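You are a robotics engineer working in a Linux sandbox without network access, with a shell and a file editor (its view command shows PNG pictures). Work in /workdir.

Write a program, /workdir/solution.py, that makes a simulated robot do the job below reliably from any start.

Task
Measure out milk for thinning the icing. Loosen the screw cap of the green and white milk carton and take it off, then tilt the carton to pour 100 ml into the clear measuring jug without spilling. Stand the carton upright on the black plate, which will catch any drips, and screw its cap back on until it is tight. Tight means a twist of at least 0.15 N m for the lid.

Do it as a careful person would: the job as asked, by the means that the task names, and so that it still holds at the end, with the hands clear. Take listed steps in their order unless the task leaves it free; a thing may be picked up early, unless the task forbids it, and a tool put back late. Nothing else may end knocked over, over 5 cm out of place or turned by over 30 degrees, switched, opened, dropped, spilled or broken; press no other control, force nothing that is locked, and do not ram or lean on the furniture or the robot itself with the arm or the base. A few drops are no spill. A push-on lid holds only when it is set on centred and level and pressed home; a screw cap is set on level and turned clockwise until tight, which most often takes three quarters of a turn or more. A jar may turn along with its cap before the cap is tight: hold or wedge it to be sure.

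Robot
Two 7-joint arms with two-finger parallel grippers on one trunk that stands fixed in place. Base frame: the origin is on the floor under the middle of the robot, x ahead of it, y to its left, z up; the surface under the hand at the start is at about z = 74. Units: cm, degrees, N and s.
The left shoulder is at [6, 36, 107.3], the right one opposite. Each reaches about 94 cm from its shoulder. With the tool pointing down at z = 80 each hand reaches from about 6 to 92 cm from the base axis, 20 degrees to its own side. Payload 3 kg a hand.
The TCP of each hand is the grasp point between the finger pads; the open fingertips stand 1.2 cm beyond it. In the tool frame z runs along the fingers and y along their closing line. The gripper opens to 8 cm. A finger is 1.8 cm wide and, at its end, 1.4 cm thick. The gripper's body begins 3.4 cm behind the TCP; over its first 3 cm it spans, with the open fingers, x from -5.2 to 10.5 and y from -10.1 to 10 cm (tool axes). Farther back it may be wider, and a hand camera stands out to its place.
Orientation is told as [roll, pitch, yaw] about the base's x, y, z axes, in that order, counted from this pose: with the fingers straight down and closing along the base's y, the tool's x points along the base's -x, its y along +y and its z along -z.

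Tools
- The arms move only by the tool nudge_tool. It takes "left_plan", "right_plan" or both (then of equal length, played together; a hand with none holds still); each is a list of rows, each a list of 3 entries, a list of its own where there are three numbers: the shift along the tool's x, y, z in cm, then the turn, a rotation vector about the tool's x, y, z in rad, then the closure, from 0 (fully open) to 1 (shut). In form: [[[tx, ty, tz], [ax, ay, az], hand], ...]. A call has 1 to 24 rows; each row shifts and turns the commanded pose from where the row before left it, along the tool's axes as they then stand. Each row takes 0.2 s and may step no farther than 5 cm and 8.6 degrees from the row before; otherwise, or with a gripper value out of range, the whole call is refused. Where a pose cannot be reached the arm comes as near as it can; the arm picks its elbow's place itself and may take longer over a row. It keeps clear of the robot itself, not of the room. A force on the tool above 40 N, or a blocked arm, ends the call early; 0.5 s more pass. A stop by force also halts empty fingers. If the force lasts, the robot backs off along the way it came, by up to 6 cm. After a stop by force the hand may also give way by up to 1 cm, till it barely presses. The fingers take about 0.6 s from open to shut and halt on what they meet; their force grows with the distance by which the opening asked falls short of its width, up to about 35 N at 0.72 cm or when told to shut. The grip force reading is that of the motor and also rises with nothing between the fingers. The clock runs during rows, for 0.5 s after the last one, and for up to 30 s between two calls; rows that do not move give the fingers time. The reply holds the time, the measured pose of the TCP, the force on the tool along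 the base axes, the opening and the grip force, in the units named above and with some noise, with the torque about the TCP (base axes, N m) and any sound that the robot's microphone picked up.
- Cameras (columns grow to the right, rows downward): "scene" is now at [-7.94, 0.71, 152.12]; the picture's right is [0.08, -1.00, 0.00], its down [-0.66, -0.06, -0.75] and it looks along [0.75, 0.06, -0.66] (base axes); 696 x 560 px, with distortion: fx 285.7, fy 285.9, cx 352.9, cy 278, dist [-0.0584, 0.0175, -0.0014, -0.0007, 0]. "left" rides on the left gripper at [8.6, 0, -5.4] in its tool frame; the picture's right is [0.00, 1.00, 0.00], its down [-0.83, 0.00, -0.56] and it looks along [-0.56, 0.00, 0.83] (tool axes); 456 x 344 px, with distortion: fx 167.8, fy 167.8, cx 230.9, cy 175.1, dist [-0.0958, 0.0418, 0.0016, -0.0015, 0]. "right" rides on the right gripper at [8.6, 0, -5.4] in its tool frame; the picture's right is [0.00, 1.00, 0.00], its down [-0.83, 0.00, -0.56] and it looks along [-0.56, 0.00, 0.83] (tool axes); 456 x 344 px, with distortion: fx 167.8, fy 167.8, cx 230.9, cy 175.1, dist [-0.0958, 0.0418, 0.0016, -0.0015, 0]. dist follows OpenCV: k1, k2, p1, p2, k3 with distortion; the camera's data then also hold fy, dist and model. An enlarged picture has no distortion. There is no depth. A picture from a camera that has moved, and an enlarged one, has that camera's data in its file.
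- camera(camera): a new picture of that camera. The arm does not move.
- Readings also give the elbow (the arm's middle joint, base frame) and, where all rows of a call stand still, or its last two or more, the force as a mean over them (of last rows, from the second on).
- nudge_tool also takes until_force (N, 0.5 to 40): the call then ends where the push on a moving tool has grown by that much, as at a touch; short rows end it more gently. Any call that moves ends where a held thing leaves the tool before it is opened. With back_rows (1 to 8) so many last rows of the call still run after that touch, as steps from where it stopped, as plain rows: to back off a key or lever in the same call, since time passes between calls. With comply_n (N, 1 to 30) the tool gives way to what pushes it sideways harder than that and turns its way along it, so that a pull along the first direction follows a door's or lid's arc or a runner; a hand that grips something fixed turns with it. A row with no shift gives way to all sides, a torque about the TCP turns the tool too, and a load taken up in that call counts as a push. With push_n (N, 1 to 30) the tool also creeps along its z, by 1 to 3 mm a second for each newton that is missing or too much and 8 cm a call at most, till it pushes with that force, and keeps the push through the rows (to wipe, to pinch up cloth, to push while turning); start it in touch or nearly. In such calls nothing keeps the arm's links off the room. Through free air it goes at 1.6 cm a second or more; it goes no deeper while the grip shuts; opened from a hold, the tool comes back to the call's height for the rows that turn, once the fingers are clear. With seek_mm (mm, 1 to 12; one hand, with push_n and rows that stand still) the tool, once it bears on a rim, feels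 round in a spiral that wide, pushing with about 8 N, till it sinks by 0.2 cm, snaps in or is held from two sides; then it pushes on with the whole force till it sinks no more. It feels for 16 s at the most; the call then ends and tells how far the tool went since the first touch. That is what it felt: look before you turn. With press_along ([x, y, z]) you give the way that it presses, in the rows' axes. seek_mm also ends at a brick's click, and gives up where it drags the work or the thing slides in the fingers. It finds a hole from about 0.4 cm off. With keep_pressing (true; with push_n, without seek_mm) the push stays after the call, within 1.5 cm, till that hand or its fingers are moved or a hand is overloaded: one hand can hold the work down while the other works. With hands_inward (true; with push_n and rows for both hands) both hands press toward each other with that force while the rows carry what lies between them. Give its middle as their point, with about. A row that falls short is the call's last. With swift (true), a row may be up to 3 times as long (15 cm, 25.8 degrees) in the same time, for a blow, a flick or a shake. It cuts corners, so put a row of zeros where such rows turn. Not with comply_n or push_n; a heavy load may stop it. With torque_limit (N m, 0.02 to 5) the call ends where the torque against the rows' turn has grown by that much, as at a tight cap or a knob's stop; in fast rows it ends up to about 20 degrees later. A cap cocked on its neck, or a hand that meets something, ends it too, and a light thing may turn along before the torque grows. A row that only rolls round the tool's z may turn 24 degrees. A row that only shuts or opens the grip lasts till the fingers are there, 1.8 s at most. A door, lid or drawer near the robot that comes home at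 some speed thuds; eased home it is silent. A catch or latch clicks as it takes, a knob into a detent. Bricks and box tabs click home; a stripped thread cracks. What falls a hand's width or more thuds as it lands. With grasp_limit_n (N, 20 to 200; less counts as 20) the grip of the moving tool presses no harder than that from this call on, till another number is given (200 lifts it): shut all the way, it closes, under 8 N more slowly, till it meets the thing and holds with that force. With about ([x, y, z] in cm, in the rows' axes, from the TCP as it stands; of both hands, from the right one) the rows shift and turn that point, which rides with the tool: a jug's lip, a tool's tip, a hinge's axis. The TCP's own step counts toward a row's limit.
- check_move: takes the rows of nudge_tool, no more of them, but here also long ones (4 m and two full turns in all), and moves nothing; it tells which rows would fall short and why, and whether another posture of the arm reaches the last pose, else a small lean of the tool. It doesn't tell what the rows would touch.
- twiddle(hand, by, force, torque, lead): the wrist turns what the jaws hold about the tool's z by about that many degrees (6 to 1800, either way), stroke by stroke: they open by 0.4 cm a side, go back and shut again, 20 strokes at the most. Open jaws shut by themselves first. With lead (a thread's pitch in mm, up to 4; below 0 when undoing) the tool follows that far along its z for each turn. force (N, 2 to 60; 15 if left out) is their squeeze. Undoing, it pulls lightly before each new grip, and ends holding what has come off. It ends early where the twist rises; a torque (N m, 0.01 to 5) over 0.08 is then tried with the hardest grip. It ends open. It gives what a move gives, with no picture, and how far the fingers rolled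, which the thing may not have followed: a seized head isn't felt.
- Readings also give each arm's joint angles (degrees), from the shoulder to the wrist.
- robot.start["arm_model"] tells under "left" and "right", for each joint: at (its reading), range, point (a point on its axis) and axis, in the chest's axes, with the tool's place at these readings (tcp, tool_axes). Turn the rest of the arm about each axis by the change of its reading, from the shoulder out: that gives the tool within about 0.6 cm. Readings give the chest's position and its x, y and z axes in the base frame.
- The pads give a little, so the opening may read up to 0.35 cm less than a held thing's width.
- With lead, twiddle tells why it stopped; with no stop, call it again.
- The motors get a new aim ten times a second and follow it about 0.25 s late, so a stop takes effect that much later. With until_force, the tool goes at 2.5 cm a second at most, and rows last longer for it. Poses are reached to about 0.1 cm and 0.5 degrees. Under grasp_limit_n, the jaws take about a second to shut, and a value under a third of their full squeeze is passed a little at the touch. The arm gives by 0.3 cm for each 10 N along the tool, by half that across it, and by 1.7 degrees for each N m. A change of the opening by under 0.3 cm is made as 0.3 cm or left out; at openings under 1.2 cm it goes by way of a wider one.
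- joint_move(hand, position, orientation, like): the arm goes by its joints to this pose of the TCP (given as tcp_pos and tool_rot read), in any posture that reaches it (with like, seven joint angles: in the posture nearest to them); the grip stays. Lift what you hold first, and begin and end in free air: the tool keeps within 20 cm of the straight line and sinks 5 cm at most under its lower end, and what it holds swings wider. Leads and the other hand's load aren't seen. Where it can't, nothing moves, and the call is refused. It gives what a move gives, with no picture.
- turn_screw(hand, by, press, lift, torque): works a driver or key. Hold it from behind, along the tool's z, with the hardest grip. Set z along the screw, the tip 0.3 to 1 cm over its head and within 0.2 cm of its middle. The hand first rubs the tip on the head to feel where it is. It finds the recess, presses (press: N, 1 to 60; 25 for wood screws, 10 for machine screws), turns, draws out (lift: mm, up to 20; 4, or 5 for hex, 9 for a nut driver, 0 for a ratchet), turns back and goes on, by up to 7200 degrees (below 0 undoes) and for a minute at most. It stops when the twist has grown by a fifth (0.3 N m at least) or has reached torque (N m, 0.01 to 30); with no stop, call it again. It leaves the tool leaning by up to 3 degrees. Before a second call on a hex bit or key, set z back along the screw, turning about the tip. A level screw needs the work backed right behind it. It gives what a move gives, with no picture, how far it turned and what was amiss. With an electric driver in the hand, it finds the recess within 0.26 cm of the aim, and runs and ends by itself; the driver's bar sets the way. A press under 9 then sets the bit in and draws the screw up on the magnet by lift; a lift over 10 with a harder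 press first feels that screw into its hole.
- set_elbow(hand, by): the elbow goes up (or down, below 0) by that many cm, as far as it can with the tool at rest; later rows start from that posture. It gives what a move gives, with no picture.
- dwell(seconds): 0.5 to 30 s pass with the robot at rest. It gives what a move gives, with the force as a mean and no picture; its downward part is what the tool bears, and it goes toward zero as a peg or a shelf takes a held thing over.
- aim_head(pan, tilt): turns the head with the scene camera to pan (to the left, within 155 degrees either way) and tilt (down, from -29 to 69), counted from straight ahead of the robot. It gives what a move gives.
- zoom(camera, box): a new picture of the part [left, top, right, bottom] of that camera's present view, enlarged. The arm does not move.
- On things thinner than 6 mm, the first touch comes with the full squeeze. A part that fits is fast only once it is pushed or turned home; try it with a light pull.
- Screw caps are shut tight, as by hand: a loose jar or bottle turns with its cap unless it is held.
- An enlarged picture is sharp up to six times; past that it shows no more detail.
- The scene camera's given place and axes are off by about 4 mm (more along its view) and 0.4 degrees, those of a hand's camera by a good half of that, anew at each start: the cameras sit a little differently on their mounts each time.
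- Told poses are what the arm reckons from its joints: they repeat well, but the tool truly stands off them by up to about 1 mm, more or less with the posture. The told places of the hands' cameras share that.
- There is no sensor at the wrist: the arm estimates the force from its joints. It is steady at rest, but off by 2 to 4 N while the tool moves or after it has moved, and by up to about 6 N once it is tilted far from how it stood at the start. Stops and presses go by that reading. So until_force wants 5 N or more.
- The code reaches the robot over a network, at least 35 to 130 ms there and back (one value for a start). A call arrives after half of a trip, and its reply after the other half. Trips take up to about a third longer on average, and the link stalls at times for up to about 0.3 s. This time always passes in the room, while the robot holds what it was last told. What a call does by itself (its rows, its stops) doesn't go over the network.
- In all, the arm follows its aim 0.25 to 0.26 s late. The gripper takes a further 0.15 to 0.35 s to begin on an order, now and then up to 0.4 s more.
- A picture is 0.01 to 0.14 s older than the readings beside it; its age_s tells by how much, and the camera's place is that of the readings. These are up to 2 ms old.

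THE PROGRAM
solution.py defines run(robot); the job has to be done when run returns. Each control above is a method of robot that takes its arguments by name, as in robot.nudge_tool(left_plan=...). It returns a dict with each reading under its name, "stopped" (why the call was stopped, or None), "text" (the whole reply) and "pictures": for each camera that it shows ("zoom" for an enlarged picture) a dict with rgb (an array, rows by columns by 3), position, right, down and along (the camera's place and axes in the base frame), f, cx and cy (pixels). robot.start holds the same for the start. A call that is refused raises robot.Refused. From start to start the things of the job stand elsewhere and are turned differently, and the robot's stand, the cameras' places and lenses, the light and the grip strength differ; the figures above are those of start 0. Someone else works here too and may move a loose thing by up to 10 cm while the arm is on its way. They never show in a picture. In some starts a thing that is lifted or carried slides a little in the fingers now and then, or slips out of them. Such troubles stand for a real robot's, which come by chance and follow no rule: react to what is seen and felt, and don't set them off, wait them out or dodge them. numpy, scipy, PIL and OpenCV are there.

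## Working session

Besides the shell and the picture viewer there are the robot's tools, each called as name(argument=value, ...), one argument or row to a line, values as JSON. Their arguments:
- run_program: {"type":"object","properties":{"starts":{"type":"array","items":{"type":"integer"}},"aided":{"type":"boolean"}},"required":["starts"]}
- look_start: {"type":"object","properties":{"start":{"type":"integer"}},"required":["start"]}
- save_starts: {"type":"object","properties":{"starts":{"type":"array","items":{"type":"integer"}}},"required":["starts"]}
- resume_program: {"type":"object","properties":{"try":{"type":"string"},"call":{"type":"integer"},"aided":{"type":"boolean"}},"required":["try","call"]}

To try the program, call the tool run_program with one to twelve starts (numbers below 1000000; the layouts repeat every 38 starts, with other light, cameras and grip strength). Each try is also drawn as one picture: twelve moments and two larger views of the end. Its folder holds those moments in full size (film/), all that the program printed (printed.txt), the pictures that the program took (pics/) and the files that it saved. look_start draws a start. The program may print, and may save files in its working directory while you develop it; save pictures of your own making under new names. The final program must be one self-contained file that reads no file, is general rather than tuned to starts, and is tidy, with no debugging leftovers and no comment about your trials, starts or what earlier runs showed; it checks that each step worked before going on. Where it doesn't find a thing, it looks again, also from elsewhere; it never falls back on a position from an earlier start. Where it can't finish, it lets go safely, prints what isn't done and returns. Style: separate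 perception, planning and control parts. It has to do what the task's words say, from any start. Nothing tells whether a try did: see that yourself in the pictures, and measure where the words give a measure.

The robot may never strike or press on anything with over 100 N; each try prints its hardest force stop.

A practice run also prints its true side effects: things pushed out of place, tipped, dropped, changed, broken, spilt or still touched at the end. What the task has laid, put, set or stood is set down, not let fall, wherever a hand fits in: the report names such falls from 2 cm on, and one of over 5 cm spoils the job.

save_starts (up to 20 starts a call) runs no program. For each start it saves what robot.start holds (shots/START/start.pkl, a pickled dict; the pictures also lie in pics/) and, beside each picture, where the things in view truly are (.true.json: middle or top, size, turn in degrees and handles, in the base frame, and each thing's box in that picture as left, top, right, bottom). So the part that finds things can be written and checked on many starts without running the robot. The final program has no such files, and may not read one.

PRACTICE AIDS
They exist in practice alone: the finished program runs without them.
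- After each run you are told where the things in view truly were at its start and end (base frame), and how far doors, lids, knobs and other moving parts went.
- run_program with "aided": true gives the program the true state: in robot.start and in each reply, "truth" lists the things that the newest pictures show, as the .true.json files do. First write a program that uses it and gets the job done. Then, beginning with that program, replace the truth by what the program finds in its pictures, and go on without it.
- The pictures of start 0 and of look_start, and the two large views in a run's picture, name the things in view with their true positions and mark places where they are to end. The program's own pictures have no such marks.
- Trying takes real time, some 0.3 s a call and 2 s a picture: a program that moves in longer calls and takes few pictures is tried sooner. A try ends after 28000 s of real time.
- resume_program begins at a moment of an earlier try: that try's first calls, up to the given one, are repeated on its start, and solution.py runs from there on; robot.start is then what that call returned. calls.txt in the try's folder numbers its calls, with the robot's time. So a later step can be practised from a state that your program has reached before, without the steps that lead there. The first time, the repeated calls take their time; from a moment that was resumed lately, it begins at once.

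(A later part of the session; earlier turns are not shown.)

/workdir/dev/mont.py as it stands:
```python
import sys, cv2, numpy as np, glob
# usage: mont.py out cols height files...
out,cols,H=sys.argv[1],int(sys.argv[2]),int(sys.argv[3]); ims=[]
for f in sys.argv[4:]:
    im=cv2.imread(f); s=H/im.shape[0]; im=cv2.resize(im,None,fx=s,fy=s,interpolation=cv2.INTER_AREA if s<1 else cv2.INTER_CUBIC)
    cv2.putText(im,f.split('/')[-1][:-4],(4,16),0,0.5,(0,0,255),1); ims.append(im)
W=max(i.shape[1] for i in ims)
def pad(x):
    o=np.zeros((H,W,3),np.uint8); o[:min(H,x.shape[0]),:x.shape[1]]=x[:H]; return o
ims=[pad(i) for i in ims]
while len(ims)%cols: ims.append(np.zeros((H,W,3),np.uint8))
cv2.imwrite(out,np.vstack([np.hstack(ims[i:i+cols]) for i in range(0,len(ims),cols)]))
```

View /workdir/tmp/a.png

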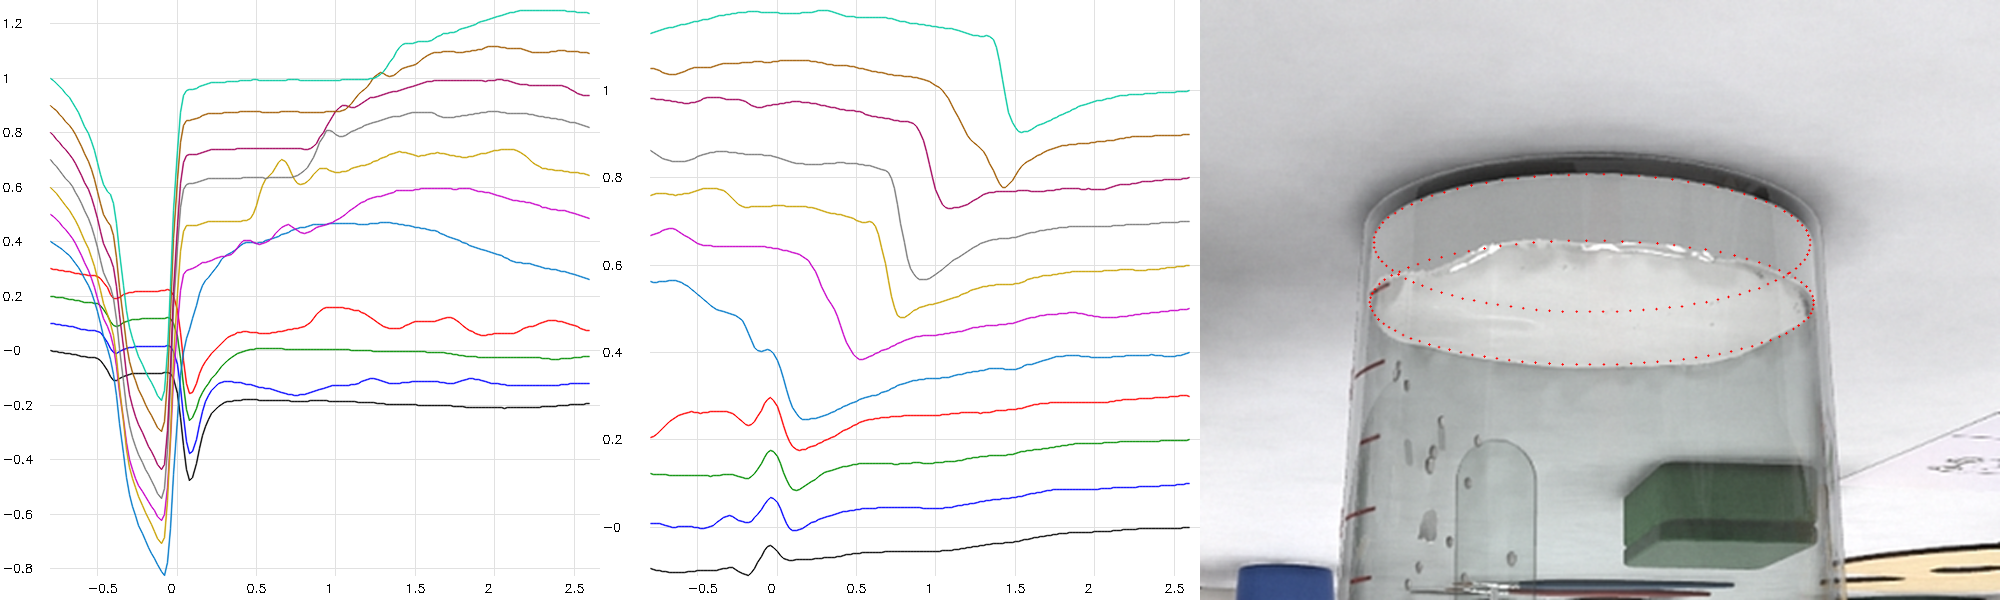

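View /workdir/start0/pics/000_scene.png

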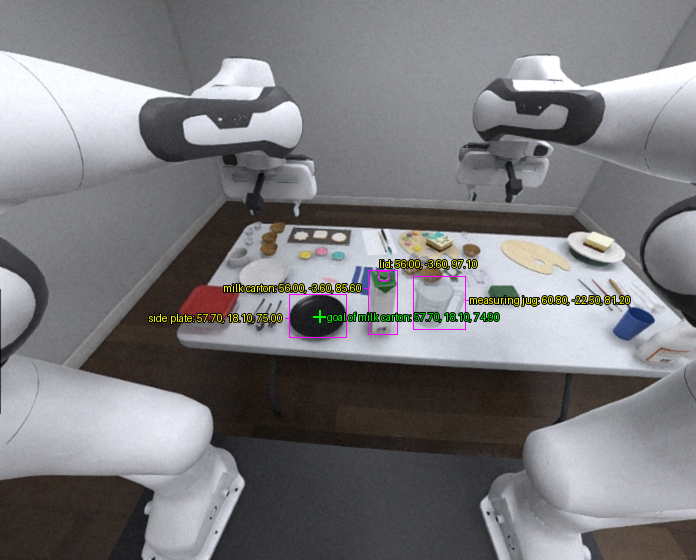

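```bash
cd /workdir; for r in 006 007 008 009 010 011; do echo == $r; grep -n "TRUTH" runs/${r}_start0/printed.txt | cut -c1-200 | head -14; done
```

```text
== 006
26:  TRUTH [('milk carton', [[56.0, -3.6, 85.6], 13.0, 0, [74.0, 97.3]]), ('lid', [[56.0, -3.7, 97.9], -16.0, 0, [97.4, 98.5]])] {'centre': [60.8, -22.5, 81.2]}
28:  TRUTH [('milk carton', [[56.0, -3.6, 85.6], 13.0, 0, [74.0, 97.3]]), ('lid', [[56.0, -3.6, 102.9], -16.0, 0, [102.4, 103.5]])] {'centre': [60.8, -22.5, 81.2]}
== 007
16:  TRUTH [('milk carton', [[56.0, -31.5, 98.5], -28.0, 50, [88.2, 108.8]]), ('lid', [[54.3, 7.6, 89.5], -159.0, 44, [88.0, 91.0]])] {'centre': [60.7, -21.3, 81.2]}
20:  TRUTH [('milk carton', [[55.8, -31.7, 98.3], -29.0, 52, [88.3, 108.3]]), ('lid', [[54.3, 7.6, 89.5], -159.0, 44, [88.0, 91.0]])] {'centre': [60.7, -21.3, 81.2]}
24:  TRUTH [('milk carton', [[55.8, -32.0, 98.1], -29.0, 54, [88.3, 107.9]]), ('lid', [[54.3, 7.6, 89.5], -159.0, 44, [88.0, 91.0]])] {'centre': [60.7, -21.3, 81.2]}
28:  TRUTH [('milk carton', [[55.8, -32.1, 98.1], -29.0, 56, [88.6, 107.6]]), ('lid', [[54.3, 7.6, 89.5], -159.0, 44, [88.0, 91.0]])] {'centre': [60.7, -21.3, 81.2]}
32:  TRUTH [('milk carton', [[55.6, -32.3, 97.9], -29.0, 58, [88.7, 107.2]]), ('lid', [[54.3, 7.6, 89.5], -159.0, 44, [88.0, 91.0]])] {'centre': [60.7, -21.3, 81.2]}
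36:  TRUTH [('milk carton', [[55.6, -32.5, 97.8], -29.0, 60, [88.9, 106.7]]), ('lid', [[54.3, 7.6, 89.5], -159.0, 44, [88.0, 91.0]])] {'centre': [60.7, -21.3, 81.2]}
40:  TRUTH [('milk carton', [[55.4, -32.6, 97.9], -29.0, 62, [89.3, 106.6]]), ('lid', [[54.4, 7.6, 89.5], -159.0, 44, [88.0, 91.0]])] {'centre': [60.7, -21.3, 81.2]}
44:  TRUTH [('milk carton', [[55.5, -32.8, 98.0], -29.0, 64, [89.6, 106.4]]), ('lid', [[54.3, 7.6, 89.5], -159.0, 44, [88.0, 91.0]])] {'centre': [60.7, -21.3, 81.2]}
48:  TRUTH [('milk carton', [[55.3, -33.0, 98.2], -29.0, 66, [90.1, 106.2]]), ('lid', [[54.3, 7.6, 89.5], -159.0, 44, [88.0, 91.0]])] {'centre': [60.7, -21.3, 81.2]}
52:  TRUTH [('milk carton', [[55.3, -33.0, 98.3], -29.0, 68, [90.6, 105.9]]), ('lid', [[54.3, 7.6, 89.5], -159.0, 44, [88.0, 91.0]])] {'centre': [60.7, -21.3, 81.2]}
56:  TRUTH [('milk carton', [[55.2, -33.1, 98.3], -29.0, 70, [91.0, 105.6]]), ('lid', [[54.3, 7.6, 89.5], -159.0, 44, [88.0, 91.0]])] {'centre': [60.7, -21.3, 81.2]}
60:  TRUTH [('milk carton', [[55.2, -33.1, 98.5], -29.0, 72, [91.6, 105.5]]), ('lid', [[54.3, 7.6, 89.5], -159.0, 44, [88.0, 91.0]])] {'centre': [60.7, -21.3, 81.2]}
64:  TRUTH [('milk carton', [[55.2, -33.2, 98.6], -29.0, 74, [92.0, 105.2]]), ('lid', [[54.3, 7.6, 89.5], -159.0, 44, [88.0, 91.0]])] {'centre': [60.7, -21.3, 81.2]}
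68:  TRUTH [('milk carton', [[55.1, -33.4, 98.8], -30.0, 76, [92.5, 105.1]]), ('lid', [[54.3, 7.6, 89.5], -159.0, 44, [88.0, 91.0]])] {'centre': [60.7, -21.3, 81.2]}
== 008
== 009
7:  TRUTH [('milk carton', [[56.0, -3.6, 85.6], 13.0, 0, [74.0, 97.3]]), ('lid', [[56.0, -3.6, 97.1], 13.0, 0, [96.5, 97.6]])] {'centre': [60.8, -22.5, 81.2]}
15:  TRUTH [('milk carton', [[56.0, -3.7, 88.6], 13.0, 0, [77.0, 100.3]]), ('lid', [[50.0, 15.0, 109.0], -77.0, 0, [108.4, 109.6]])] {'centre': [60.8, -22.5, 81.2]}
17:  TRUTH [('milk carton', [[55.7, -3.6, 95.2], 13.0, 0, [83.5, 106.8]]), ('lid', [[50.0, 15.0, 109.0], -77.0, 0, [108.4, 109.6]])] {'centre': [60.8, -22.5, 81.2]}
19:  TRUTH [('milk carton', [[60.0, -22.0, 94.8], -25.0, 2, [83.0, 106.5]]), ('lid', [[50.0, 15.0, 109.0], -77.0, 0, [108.4, 109.6]])] {'centre': [63.9, -32.7, 81.2]}
22:  TRUTH [('milk carton', [[56.0, -30.5, 94.6], -26.0, 28, [82.6, 106.6]]), ('lid', [[54.4, 4.2, 89.5], -158.0, 55, [87.9, 91.2]])] {'centre': [64.8, -35.2, 81.2]}
24:  TRUTH [('milk carton', [[53.7, -35.3, 91.9], -27.0, 48, [81.4, 102.3]]), ('lid', [[54.4, 4.2, 89.5], -158.0, 55, [87.9, 91.2]])] {'centre': [64.8, -35.2, 81.2]}
26:  TRUTH [('milk carton', [[52.0, -39.1, 90.7], -27.0, 71, [83.6, 97.8]]), ('lid', [[54.4, 4.2, 89.5], -158.0, 55, [87.9, 91.2]])] {'centre': [64.8, -35.2, 81.2]}
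== 010
16:  TRUTH [('milk carton', [[56.1, -3.6, 88.1], 13.0, 0, [76.4, 99.7]]), ('lid', [[50.0, 15.0, 109.0], -77.0, 0, [108.4, 109.6]])] {'centre': [60.8, -22.5, 81.2]}
18:  TRUTH [('milk carton', [[56.1, -3.6, 90.1], 13.0, 0, [78.5, 101.8]]), ('lid', [[50.0, 15.0, 109.0], -77.0, 0, [108.4, 109.6]])] {'centre': [60.8, -22.5, 81.2]}
20:  TRUTH [('milk carton', [[56.2, -3.5, 92.2], 13.0, 0, [80.5, 103.9]]), ('lid', [[50.0, 15.0, 109.0], -77.0, 0, [108.4, 109.6]])] {'centre': [60.8, -22.5, 81.2]}
22:  TRUTH [('milk carton', [[56.1, -3.6, 94.2], 13.0, 0, [82.5, 105.8]]), ('lid', [[50.0, 15.0, 109.0], -77.0, 0, [108.4, 109.6]])] {'centre': [60.8, -22.5, 81.2]}
24:  TRUTH [('milk carton', [[56.1, -3.5, 96.1], 13.0, 0, [84.4, 107.7]]), ('lid', [[50.0, 15.0, 109.0], -77.0, 0, [108.4, 109.6]])] {'centre': [60.8, -22.5, 81.2]}
26:  TRUTH [('milk carton', [[56.2, -3.5, 98.1], 13.0, 0, [86.5, 109.8]]), ('lid', [[50.0, 15.0, 109.0], -77.0, 0, [108.4, 109.6]])] {'centre': [60.8, -22.5, 81.2]}
28:  TRUTH [('milk carton', [[56.3, -3.5, 99.8], 13.0, 3, [88.0, 111.6]]), ('lid', [[50.0, 15.0, 109.0], -77.0, 0, [108.4, 109.6]])] {'centre': [60.8, -22.5, 81.2]}
30:  TRUTH [('milk carton', [[56.4, -3.5, 101.9], 13.0, 3, [90.1, 113.7]]), ('lid', [[50.0, 15.0, 109.0], -77.0, 0, [108.4, 109.6]])] {'centre': [60.8, -22.5, 81.2]}
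32:  TRUTH [('milk carton', [[56.4, -3.5, 103.8], 13.0, 3, [92.0, 115.7]]), ('lid', [[50.0, 15.0, 109.0], -77.0, 0, [108.4, 109.6]])] {'centre': [60.8, -22.5, 81.2]}
== 011
3:  TRUTH [('milk carton', [[59.4, -21.8, 102.9], -25.0, 1, [91.2, 114.6]]), ('lid', [[50.0, 15.0, 109.3], -76.0, 0, [108.7, 109.8]])] {'centre': [60.8, -22.5, 81.2]}
6:  TRUTH [('milk carton', [[59.4, -21.8, 102.9], -25.0, 1, [91.2, 114.6]]), ('lid', [[54.6, 4.3, 89.5], -159.0, 55, [87.9, 91.1]])] {'centre': [60.8, -22.5, 81.2]}
9:  TRUTH [('milk carton', [[56.9, -27.0, 101.8], -26.0, 28, [89.8, 113.7]]), ('lid', [[54.6, 4.3, 89.5], -159.0, 55, [87.8, 91.1]])] {'centre': [60.8, -22.5, 81.2]}
12:  TRUTH [('milk carton', [[55.6, -30.0, 97.2], -25.0, 48, [86.8, 107.6]]), ('lid', [[54.6, 4.3, 89.5], -159.0, 55, [87.8, 91.1]])] {'centre': [60.8, -22.5, 81.2]}
15:  TRUTH [('milk carton', [[54.6, -32.0, 93.3], -25.0, 72, [86.4, 100.2]]), ('lid', [[54.6, 4.3, 89.5], -159.0, 55, [87.8, 91.1]])] {'centre': [60.8, -22.5, 81.2]}
42:  TRUTH [('milk carton', [[54.5, -32.2, 93.4], -26.0, 83, [88.6, 98.2]]), ('lid', [[54.6, 4.3, 89.5], -159.0, 55, [87.8, 91.1]])] {'centre': [60.8, -22.5, 81.2]}
```

```bash
cd /workdir; cat dev/e4.py; echo ----; cat dev/e6.py; echo; echo ----; cat dev/e7.py; ls runs/009_start0 runs/009_start0/pics | head -60
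```

```text
def run(robot):
    g=Rig(robot); g.grip={'left':1,'right':1}
    J=np.array([60.9,-20.8,74.])
    g.path('left',[([50,15,110],down_R(0))])
    g.call('dwell',seconds=1)
    p,R=g.pose('right'); g.go('right',p+[0,0,3],step=1); g.call('dwell',seconds=1)
    g.go('right',p+[0,0,20],step=2); g.call('dwell',seconds=1)
    psi=-25; L=np.array([12.3,-1.2,0.5])
    d=np.array([np.cos(np.radians(psi+90)),np.sin(np.radians(psi+90)),0])
    def pp(th):
        R=side_R(psi,0,-th); z=np.interp(th,[0,40,60,80,90],[114,108,103,100,99])
        return np.r_[(J-d*1.5)[:2],z]-R@L,R
    g.path('right',[pp(0)],step=2,turn=4)
    cp=np.array([52,18,88.]); p,R=look_R(cp,J+[0,0,2],5); g.path('left',[(p+[0,0,8],R),(p,R)])
    c=g.cam('left')
    zoom_at(g,'left',c,J+[0,0,2],40)
    g.path('right',[pp(t) for t in range(4,50,4)],step=2,turn=4)
    for th in range(50,92,2):
        g.path('right',[pp(th)],step=2,turn=0.7); g.call('dwell',seconds=1)
        zoom_at(g,'left',c,J+[0,0,13],85)
        show(g)
    zoom_at(g,'left',c,J+[0,0,2],40)
    zoom_at(g,'scene',robot.start['pictures']['scene'] if 'scene' in robot.start['pictures'] else g.cam('scene'),J+[0,0,8],55)
    print('end')
----
def run(robot):
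    g=Rig(robot)
    C=np.array([56,-3.6,74.]); psi=13; GH=8
    u=np.array([np.cos(np.radians(psi)),np.sin(np.radians(psi)),0])
    g.go('left',[45,35,120])
    pre=np.r_[C[:2],112]-u*10
    g.call('joint_move',hand='right',position=pre.tolist(),orientation=rpy(side_R(psi)).tolist(),like=[40,10,0,125,-150,60,-15])
    g.go('right',C+[0,0,GH]-u*10,side_R(psi))
    g.go('right',C+[0,0,GH]-u*0.3,side_R(psi),step=1.5)
    g.hand('right',1,n=4)
    g.path('left',[([C[0],C[1],112],down_R(-90))]); g.cam('left'); show(g)
    g.go('left',[C[0],C[1],97.7],down_R(-90),step=1.5)
    g.hand('left',1,n=4)
    r=g.call('twiddle',hand='left',by=-720,force=35,lead=-3)
    p,R=g.pose('left')
    g.go('left',p+[0,0,5],step=1)
    J=np.array([60.9,-20.75,74.])
    g.path('left',[([50,15,110],down_R(0))])
    p,R=g.pose('right'); g.go('right',p+[0,0,3],step=1); show(g)
    g.go('right',p+[0,0,18],step=2); show(g)
    psi=-25; L=np.array([23.3-GH,-1.1,0.3])
    d=np.array([np.cos(np.radians(psi+90)),np.sin(np.radians(psi+90)),0])
    def pp(th):
        R=side_R(psi,0,-th); z=np.interp(th,[0,20,40,60,70,80,90],[115,114.5,108,99.5,96.5,94.3,92.7])
        return np.r_[(J-d*0.5)[:2],z]-R@L,R
    g.path('right',[pp(0)],step=2,turn=4); show(g)
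    cp=np.array([52,14,86.]); p,R=look_R(cp,J+[0,0,2],15); g.path('left',[(p+[0,0,8],R),(p,R)])
    c=g.cam('left')
    zoom_at(g,'left',c,J+[0,0,2],40)
    for a in ((4,30),(32,50),(52,76)):
        g.path('right',[pp(t) for t in range(*a,4)],step=2,turn=4); show(g)
    g.path('right',[pp(75)],step=2,turn=0.7)
    zoom_at(g,'left',c,J+[0,0,18],40)
    print('end')

----
def run(robot):
    g=Rig(robot); g.grip={'left':1,'right':1}
    p,R=g.pose('right')
    for i in range(10):
        g.go('right',p-[0,0,0.2*(i+1)],step=0.2); 
    g.go('right',p-[0,0,1],step=0.3)
    g.hand('right',0,n=4); g.go('right',p); g.hand('right',1,n=4)
    for i in range(9):
        g.go('right',p+[0,0,2*(i+1)],step=2); show(g)
    print('end')
runs/009_start0:
calls.txt
film
film.png
pics
printed.txt
solution.py

runs/009_start0/pics:
000_left.json
000_left.png
000_right.json
000_right.png
000_scene.json
000_scene.png
009_left.json
009_left.png
023_left.json
023_left.png
024_zoom.json
024_zoom.png
030_zoom.json
030_zoom.png
```

```bash
cd /workdir; cut -c1-330 runs/009_start0/printed.txt | sed -n 8,22p; echo; cut -c1-300 runs/010_start0/printed.txt | sed -n 10,34p; tail -12 runs/009_start0/printed.txt | cut -c1-600
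```

```text
nudge_tool t 18.1 left [55.88, -3.64, 97.64] [-0.2, -0.2, -89.7] q [24.2, 21.3, 15.6, 104.8, -6.6, 54.7, -47.0] F [1.9, 1.4, 0.0] M [-0.23, 0.14, 0.02] o 8.01 0.1 
nudge_tool t 20.1 left [55.91, -3.65, 97.67] [-0.1, -0.2, -89.7] q [24.2, 21.4, 15.6, 104.8, -6.6, 54.8, -47.0] F [2.64, 0.61, 0.16] M [-0.15, 0.11, 0.02] o 2.62 35.2 
twiddle t 49.3 left [55.94, -3.6, 98.51] [0.0, -0.1, 60.5] q [40.2, 20.1, -1.9, 104.4, 0.7, 55.5, 98.5] F [1.7, 1.0, -0.1] M [-0.17, 0.18, 0.2] o 2.62 35.0 it has come off its thread and is still held
   >> ['fingers rolled: -331.0', 'strokes: 4', 'stopped: it has come off its thread and is still held']
nudge_tool t 50.9 left [55.92, -3.59, 103.57] [0.0, -0.1, 60.5] q [40.1, 17.1, -1.9, 101.1, 0.5, 61.8, 98.6] F [1.3, 0.7, -1.6] M [-0.22, 0.07, 0.21] o 2.62 34.7 
nudge_tool t 53.7 left [49.95, 15.01, 109.83] [0.0, 0.0, 0.3] q [31.6, -11.6, -5.7, 127.5, -1.3, 64.1, 26.9] F [2.1, -1.9, -0.4] M [0.06, 0.09, 0.03] o 2.62 35.3 
nudge_tool t 54.9 right [55.7, -3.73, 85.02] [19.9, 90.0, -147.2] q [41.3, 32.3, 0.6, 135.6, -150.5, 79.5, -6.3] F [-0.2, -2.4, -10.8] M [0.26, 0.2, -0.19] o 6.87 34.4 
  TRUTH [('milk carton', [[56.0, -3.7, 88.6], 13.0, 0, [77.0, 100.3]]), ('lid', [[50.0, 15.0, 109.0], -77.0, 0, [108.4, 109.6]])] {'centre': [60.8, -22.5, 81.2]}
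nudge_tool t 57.1 right [55.62, -3.62, 100.03] [52.2, 89.9, -114.9] q [40.1, 8.2, 0.3, 141.2, -148.8, 63.0, -15.5] F [-0.4, -0.7, -10.5] M [0.37, 0.29, -0.14] o 6.78 34.7 
  TRUTH [('milk carton', [[55.7, -3.6, 95.2], 13.0, 0, [83.5, 106.8]]), ('lid', [[50.0, 15.0, 109.0], -77.0, 0, [108.4, 109.6]])] {'centre': [60.8, -22.5, 81.2]}
nudge_tool t 59.7 right [59.98, -22.06, 99.67] [-112.8, 89.8, 42.3] q [34.2, 8.8, -4.2, 142.2, -121.4, 73.4, -23.8] F [-0.6, -0.6, -9.9] M [0.15, 0.62, -0.01] o 6.78 35.0 
  TRUTH [('milk carton', [[60.0, -22.0, 94.8], -25.0, 2, [83.0, 106.5]]), ('lid', [[50.0, 15.0, 109.0], -77.0, 0, [108.4, 109.6]])] {'centre': [63.9, -32.7, 81.2]}
nudge_tool t 64.1 left [54.26, 4.89, 89.97] [-0.4, -55.3, -75.2] q [53.2, 18.0, -27.7, 132.0, 106.4, 46.6, -138.3] F [1.8, -1.4, 0.3] M [-0.01, 0.08, -0.25] o 2.62 34.8 
nudge_tool t 67.0 right [56.98, -28.5, 98.94] [89.7, 62.2, -115.3] q [31.3, 3.0, -7.6, 151.6, -128.1, 73.2, -47.3] F [-2.1, 0.2, -10.0] M [0.44, 0.5, -0.03] o 6.78 35.0 
  TRUTH [('milk carton', [[56.0, -30.5, 94.6], -26.0, 28, [82.6, 106.6]]), ('lid', [[54.4, 4.2, 89.5], -158.0, 55, [87.9, 91.2]])] {'centre': [64.8, -35.2, 81.2]}

nudge_tool t 64.7 right [55.64, -3.71, 80.06] [-174.3, 88.5, 18.6] q [41.8, 41.7, 0.7, 131.4, -150.5, 85.8, -3.7] F [4.9, -2.5, 33.0] M [0.16, 0.3, 0.26] o 6.89 34.8 
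nudge_tool t 66.1 right [55.45, -3.77, 80.02] [-170.9, 89.1, 22.0] q [41.8, 41.3, 0.8, 131.9, -150.3, 85.2, -3.7] F [4.8, -0.5, 9.6] M [0.33, 0.33, 0.1] o 6.87 34.7 
nudge_tool t 68.3 right [55.45, -3.77, 80.02] [-170.5, 89.1, 22.3] q [41.9, 41.3, 0.8, 131.9, -150.3, 85.2, -3.7] F [-0.98, -1.99, -0.36] M [0.2, 0.32, 0.02] o 7.97 0.1 
nudge_tool t 69.1 right [55.31, -3.78, 81.53] [-76.8, 89.9, 116.1] q [41.8, 38.0, 0.8, 133.5, -150.3, 82.8, -4.4] F [-1.6, -2.2, -0.5] M [0.23, 0.31, -0.26] o 7.97 0.2 
nudge_tool t 70.7 right [55.32, -3.79, 81.53] [-84.7, 89.9, 108.2] q [41.7, 38.1, 0.8, 133.5, -150.3, 82.9, -4.4] F [-1.8, -2.4, -0.55] M [0.15, 0.4, -0.16] o 6.87 35.2 
nudge_tool t 71.7 right [55.64, -3.71, 83.96] [6.2, 89.9, -160.9] q [41.6, 34.0, 0.5, 134.9, -150.4, 80.3, -5.7] F [0.4, -1.5, -11.1] M [0.32, 0.27, -0.23] o 6.87 34.8 
  TRUTH [('milk carton', [[56.1, -3.6, 88.1], 13.0, 0, [76.4, 99.7]]), ('lid', [[50.0, 15.0, 109.0], -77.0, 0, [108.4, 109.6]])] {'centre': [60.8, -22.5, 81.2]}
nudge_tool t 72.7 right [55.6, -3.74, 86.03] [-7.1, 90.0, -174.2] q [41.6, 30.5, 0.4, 136.4, -150.3, 78.5, -6.6] F [-0.5, -2.1, -10.9] M [0.25, 0.22, -0.27] o 6.87 34.9 
  TRUTH [('milk carton', [[56.1, -3.6, 90.1], 13.0, 0, [78.5, 101.8]]), ('lid', [[50.0, 15.0, 109.0], -77.0, 0, [108.4, 109.6]])] {'centre': [60.8, -22.5, 81.2]}
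nudge_tool t 73.7 right [55.73, -3.59, 88.07] [4.9, 90.0, -162.3] q [41.4, 27.2, 0.4, 137.4, -150.2, 76.5, -7.8] F [-0.6, -2.2, -11.4] M [0.15, 0.3, -0.06] o 6.87 35.3 
  TRUTH [('milk carton', [[56.2, -3.5, 92.2], 13.0, 0, [80.5, 103.9]]), ('lid', [[50.0, 15.0, 109.0], -77.0, 0, [108.4, 109.6]])] {'centre': [60.8, -22.5, 81.2]}
nudge_tool t 74.5 right [55.66, -3.76, 90.09] [-17.1, 90.0, 175.8] q [41.3, 23.7, 0.2, 138.7, -150.2, 74.5, -8.7] F [-0.7, -1.4, -10.3] M [0.18, 0.45, -0.31] o 6.87 35.0 
  TRUTH [('milk carton', [[56.1, -3.6, 94.2], 13.0, 0, [82.5, 105.8]]), ('lid', [[50.0, 15.0, 109.0], -77.0, 0, [108.4, 109.6]])] {'centre': [60.8, -22.5, 81.2]}
nudge_tool t 75.3 right [55.63, -3.65, 91.96] [-1.4, 90.0, -168.5] q [41.2, 20.6, 0.2, 139.4, -150.0, 72.5, -9.9] F [-1.2, -2.0, -10.6] M [0.18, 0.33, -0.14] o 6.87 35.0 
  TRUTH [('milk carton', [[56.1, -3.5, 96.1], 13.0, 0, [84.4, 107.7]]), ('lid', [[50.0, 15.0, 109.0], -77.0, 0, [108.4, 109.6]])] {'centre': [60.8, -22.5, 81.2]}
nudge_tool t 76.3 right [55.71, -3.66, 94.03] [-6.3, 90.0, -173.4] q [40.9, 17.4, 0.1, 140.1, -149.8, 70.1, -11.2] F [0.0, -2.1, -10.1] M [0.23, 0.42, -0.18] o 6.87 34.8 
  TRUTH [('milk carton', [[56.2, -3.5, 98.1], 13.0, 0, [86.5, 109.8]]), ('lid', [[50.0, 15.0, 109.0], -77.0, 0, [108.4, 109.6]])] {'centre': [60.8, -22.5, 81.2]}
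nudge_tool t 77.3 right [55.58, -3.69, 96.03] [-5.4, 90.0, -172.5] q [40.8, 14.1, 0.1, 140.8, -149.5, 67.9, -12.5] F [-0.3, -3.1, -11.3] M [0.2, 0.19, -0.04] o 6.87 35.3 
  TRUTH [('milk carton', [[56.3, -3.5, 99.8], 13.0, 3, [88.0, 111.6]]), ('lid', [[50.0, 15.0, 109.0], -77.0, 0, [108.4, 109.6]])] {'centre': [60.8, -22.5, 81.2]}
nudge_tool t 78.3 right [55.68, -3.68, 98.07] [-16.6, 90.0, 176.3] q [40.5, 11.1, 0.0, 141.0, -149.3, 65.4, -13.8] F [0.2, -2.7, -10.2] M [0.13, 0.45, -0.12] o 6.87 35.0 
  TRUTH [('milk carton', [[56.4, -3.5, 101.9], 13.0, 3, [90.1, 113.7]]), ('lid', [[50.0, 15.0, 109.0], -77.0, 0, [108.4, 109.6]])] {'centre': [60.8, -22.5, 81.2]}
nudge_tool t 79.1 right [55.67, -3.69, 100.03] [-6.1, 90.0, -173.3] q [40.3, 8.2, 0.0, 141.2, -148.9, 63.0, -15.3] F [-0.2, -2.2, -9.8] M [0.13, 0.49, -0.11] o 6.87 35.0 
  TRUTH [('milk carton', [[56.4, -3.5, 103.8], 13.0, 3, [92.0, 115.7]]), ('lid', [[50.0, 15.0, 109.0], -77.0, 0, [108.4, 109.6]])] {'centre': [60.8, -22.5, 81.2]}
end
  TRUTH [('milk carton', [[55.7, -3.6, 95.2], 13.0, 0, [83.5, 106.8]]), ('lid', [[50.0, 15.0, 109.0], -77.0, 0, [108.4, 109.6]])] {'centre': [60.8, -22.5, 81.2]}
nudge_tool t 59.7 right [59.98, -22.06, 99.67] [-112.8, 89.8, 42.3] q [34.2, 8.8, -4.2, 142.2, -121.4, 73.4, -23.8] F [-0.6, -0.6, -9.9] M [0.15, 0.62, -0.01] o 6.78 35.0 
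  TRUTH [('milk carton', [[60.0, -22.0, 94.8], -25.0, 2, [83.0, 106.5]]), ('lid', [[50.0, 15.0, 109.0], -77.0, 0, [108.4, 109.6]])] {'centre': [63.9, -32.7, 81.2]}
nudge_tool t 64.1 left [54.26, 4.89, 89.97] [-0.4, -55.3, -75.2] q [53.2, 18.0, -27.7, 132.0, 106.4, 46.6, -138.3] F [1.8, -1.4, 0.3] M [-0.01, 0.08, -0.25] o 2.62 34.8 
nudge_tool t 67.0 right [56.98, -28.5, 98.94] [89.7, 62.2, -115.3] q [31.3, 3.0, -7.6, 151.6, -128.1, 73.2, -47.3] F [-2.1, 0.2, -10.0] M [0.44, 0.5, -0.03] o 6.78 35.0 
  TRUTH [('milk carton', [[56.0, -30.5, 94.6], -26.0, 28, [82.6, 106.6]]), ('lid', [[54.4, 4.2, 89.5], -158.0, 55, [87.9, 91.2]])] {'centre': [64.8, -35.2, 81.2]}
nudge_tool t 69.2 right [55.27, -32.06, 95.17] [89.8, 41.9, -115.4] q [29.8, 6.8, -9.3, 155.1, -132.5, 76.5, -60.6] F [-1.2, 0.2, -8.0] M [0.81, 0.55, -0.02] o 6.78 34.9 
  TRUTH [('milk carton', [[53.7, -35.3, 91.9], -27.0, 48, [81.4, 102.3]]), ('lid', [[54.4, 4.2, 89.5], -158.0, 55, [87.9, 91.2]])] {'centre': [64.8, -35.2, 81.2]}
nudge_tool t 71.6 right [54.16, -34.58, 92.41] [90.0, 18.0, -114.9] q [29.4, 10.9, -11.6, 156.8, -136.2, 79.4, -79.1] F [0.1, -0.1, -8.9] M [0.94, 0.4, -0.19] o 6.8 34.7 
  TRUTH [('milk carton', [[52.0, -39.1, 90.7], -27.0, 71, [83.6, 97.8]]), ('lid', [[54.4, 4.2, 89.5], -158.0, 55, [87.9, 91.2]])] {'centre': [64.8, -35.2, 81.2]}
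nudge_tool t 73.3 right [54.01, -34.76, 92.55] [90.3, 14.7, -114.9] q [29.6, 10.6, -11.8, 157.2, -136.3, 79.7, -82.3] F [-1.7, -0.7, -7.9] M [0.77, 0.44, -0.15] o 6.8 34.6 
end
```

```bash
cd /workdir; python3 dev/mont.py tmp/a.png 3 516 runs/009_start0/pics/009_left.png runs/009_start0/pics/023_left.png runs/011_start0/pics/051_left.png runs/011_start0/pics/052_zoom.png runs/011_start0/pics/134_zoom.png  runs/011_start0/pics/063_zoom.png; ls runs/004_start0/pics runs/005_start0/pics runs/006_start0/pics | tr '\n' ' '
```

```text
runs/004_start0/pics: 000_left.json 000_left.png 000_right.json 000_right.png 000_scene.json 000_scene.png 004_scene.json 004_scene.png 006_scene.json 006_scene.png 007_right.json 007_right.png 009_left.json 009_left.png 010_zoom.json 010_zoom.png 012_right.json 012_right.png 015_zoom.json 015_zoom.png 017_zoom.json 017_zoom.png  runs/005_start0/pics: 000_left.json 000_left.png 000_right.json 000_right.png 000_scene.json 000_scene.png 009_left.json 009_left.png 012_left.json 012_left.png 014_zoom.json 014_zoom.png 025_zoom.json 025_zoom.png  runs/006_start0/pics: 018_left.json 018_left.png 
```

View /workdir/tmp/a.png

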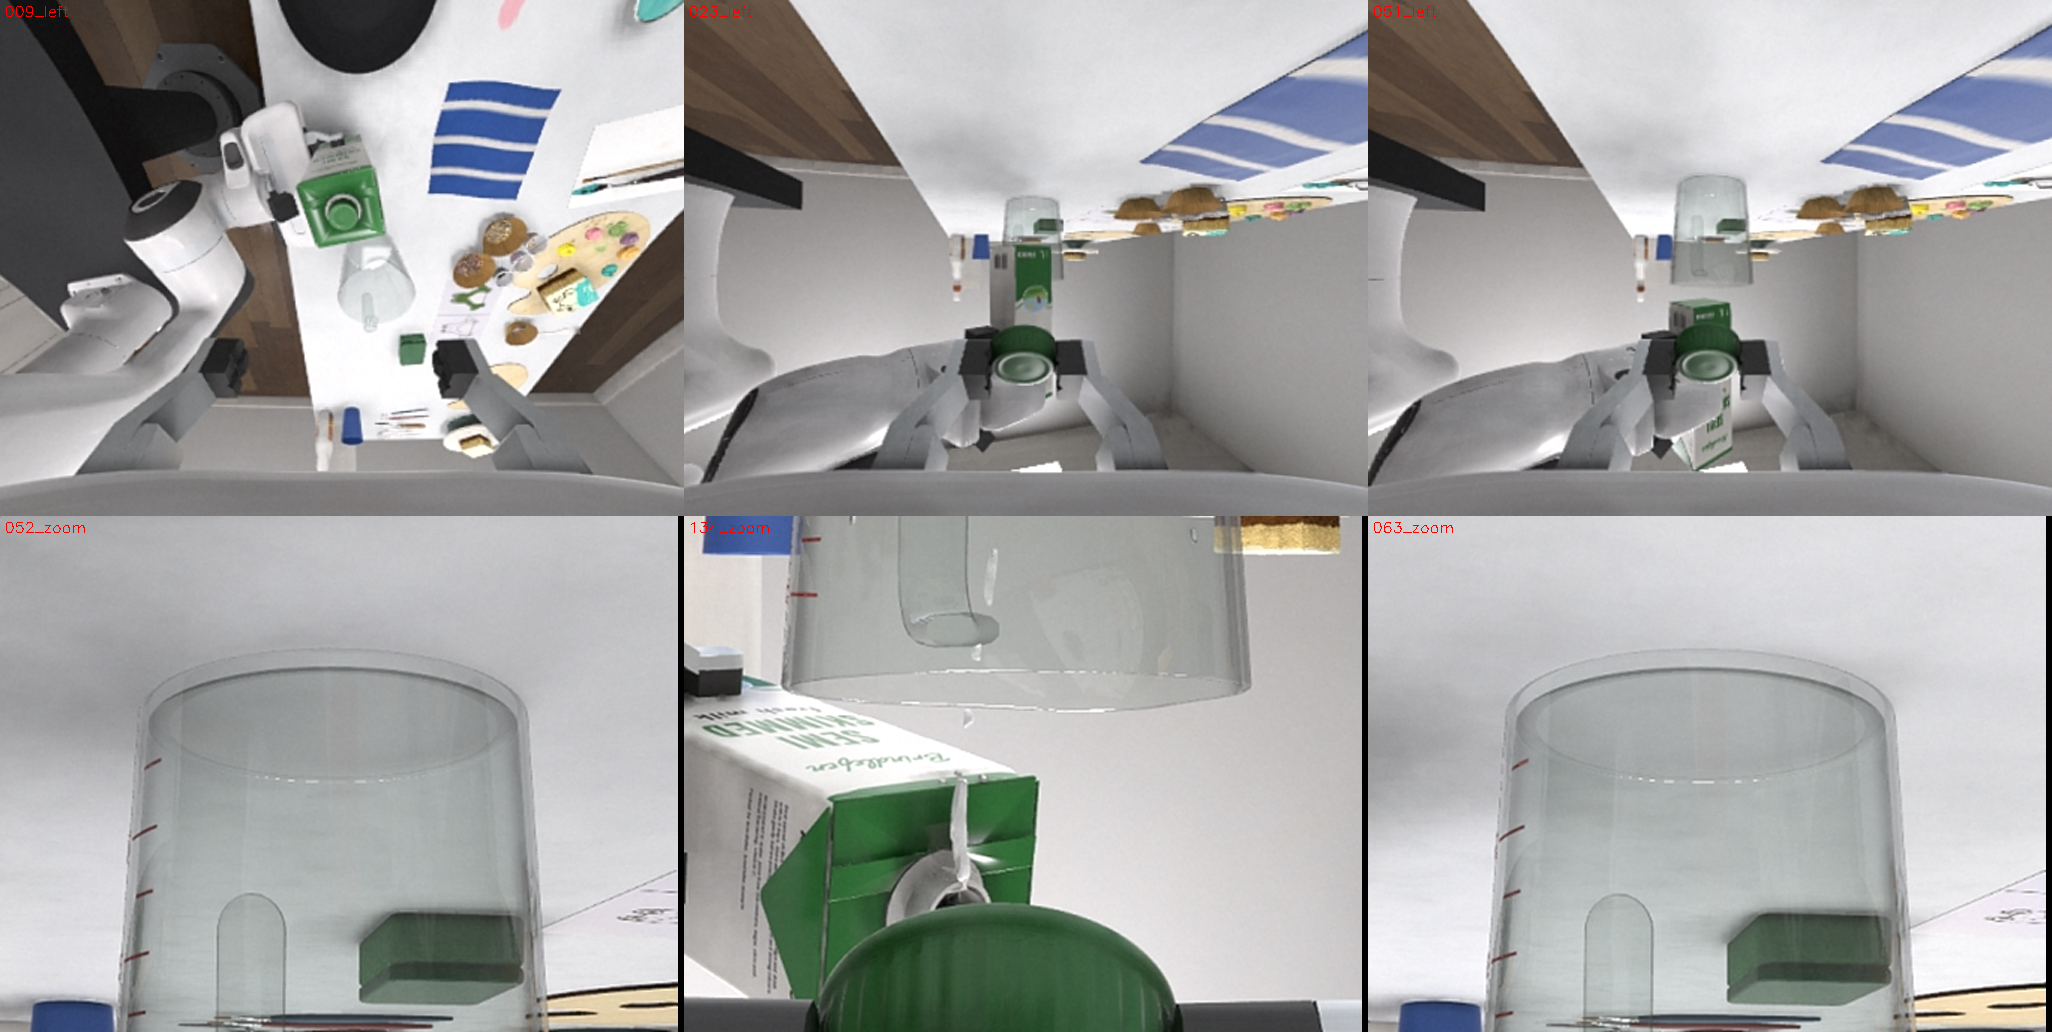

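```bash
cd /workdir; python3 dev/mont.py tmp/a.png 3 516 runs/004_start0/pics/006_scene.png runs/004_start0/pics/007_right.png runs/004_start0/pics/012_right.png runs/004_start0/pics/010_zoom.png runs/004_start0/pics/015_zoom.png runs/004_start0/pics/017_zoom.png; cat dev/k2.py | head -60
```

```text
from kin import *
import re
np.set_printoptions(precision=1,suppress=True,linewidth=200)
d,T=load(0); R0=np.diag([-1.,1,-1])
def parse(f,h):
    out=[]
    for l in open(f):
        m=re.match(r'(\w+) t ([\d.]+) '+h+r' (\[.*?\]) (\[.*?\]) q (\[.*?\])',l)
        if m: out.append((m[1],np.array(eval(m[3])),Rot.from_euler('xyz',eval(m[4]),degrees=True).as_matrix()@R0,np.array(eval(m[5]))))
    return out
def follow(A,q,p0,Ra,p1,Rb,n=15):
    w=Rot.from_matrix(Ra.T@Rb).as_rotvec()
    for i in range(1,n+1): q,ok=A.ik(p0+(p1-p0)*i/n,Ra@rotv(w*i/n),q)
    return q
for f,h in (('009','right'),('009','left'),('008','left'),('008','right')):
    A=Arm(d,h); L=parse(f'/workdir/runs/{f}_start0/printed.txt',h)[:12]
    print(f,h)
    for a,b in zip(L,L[1:]):
        if np.linalg.norm(a[1]-b[1])<6: continue
        print(b[0],follow(A,a[3],a[1],a[2],b[1],b[2]),b[3],'fk err',np.linalg.norm(A.fk(b[3])[0]-b[1]).round(2))
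```

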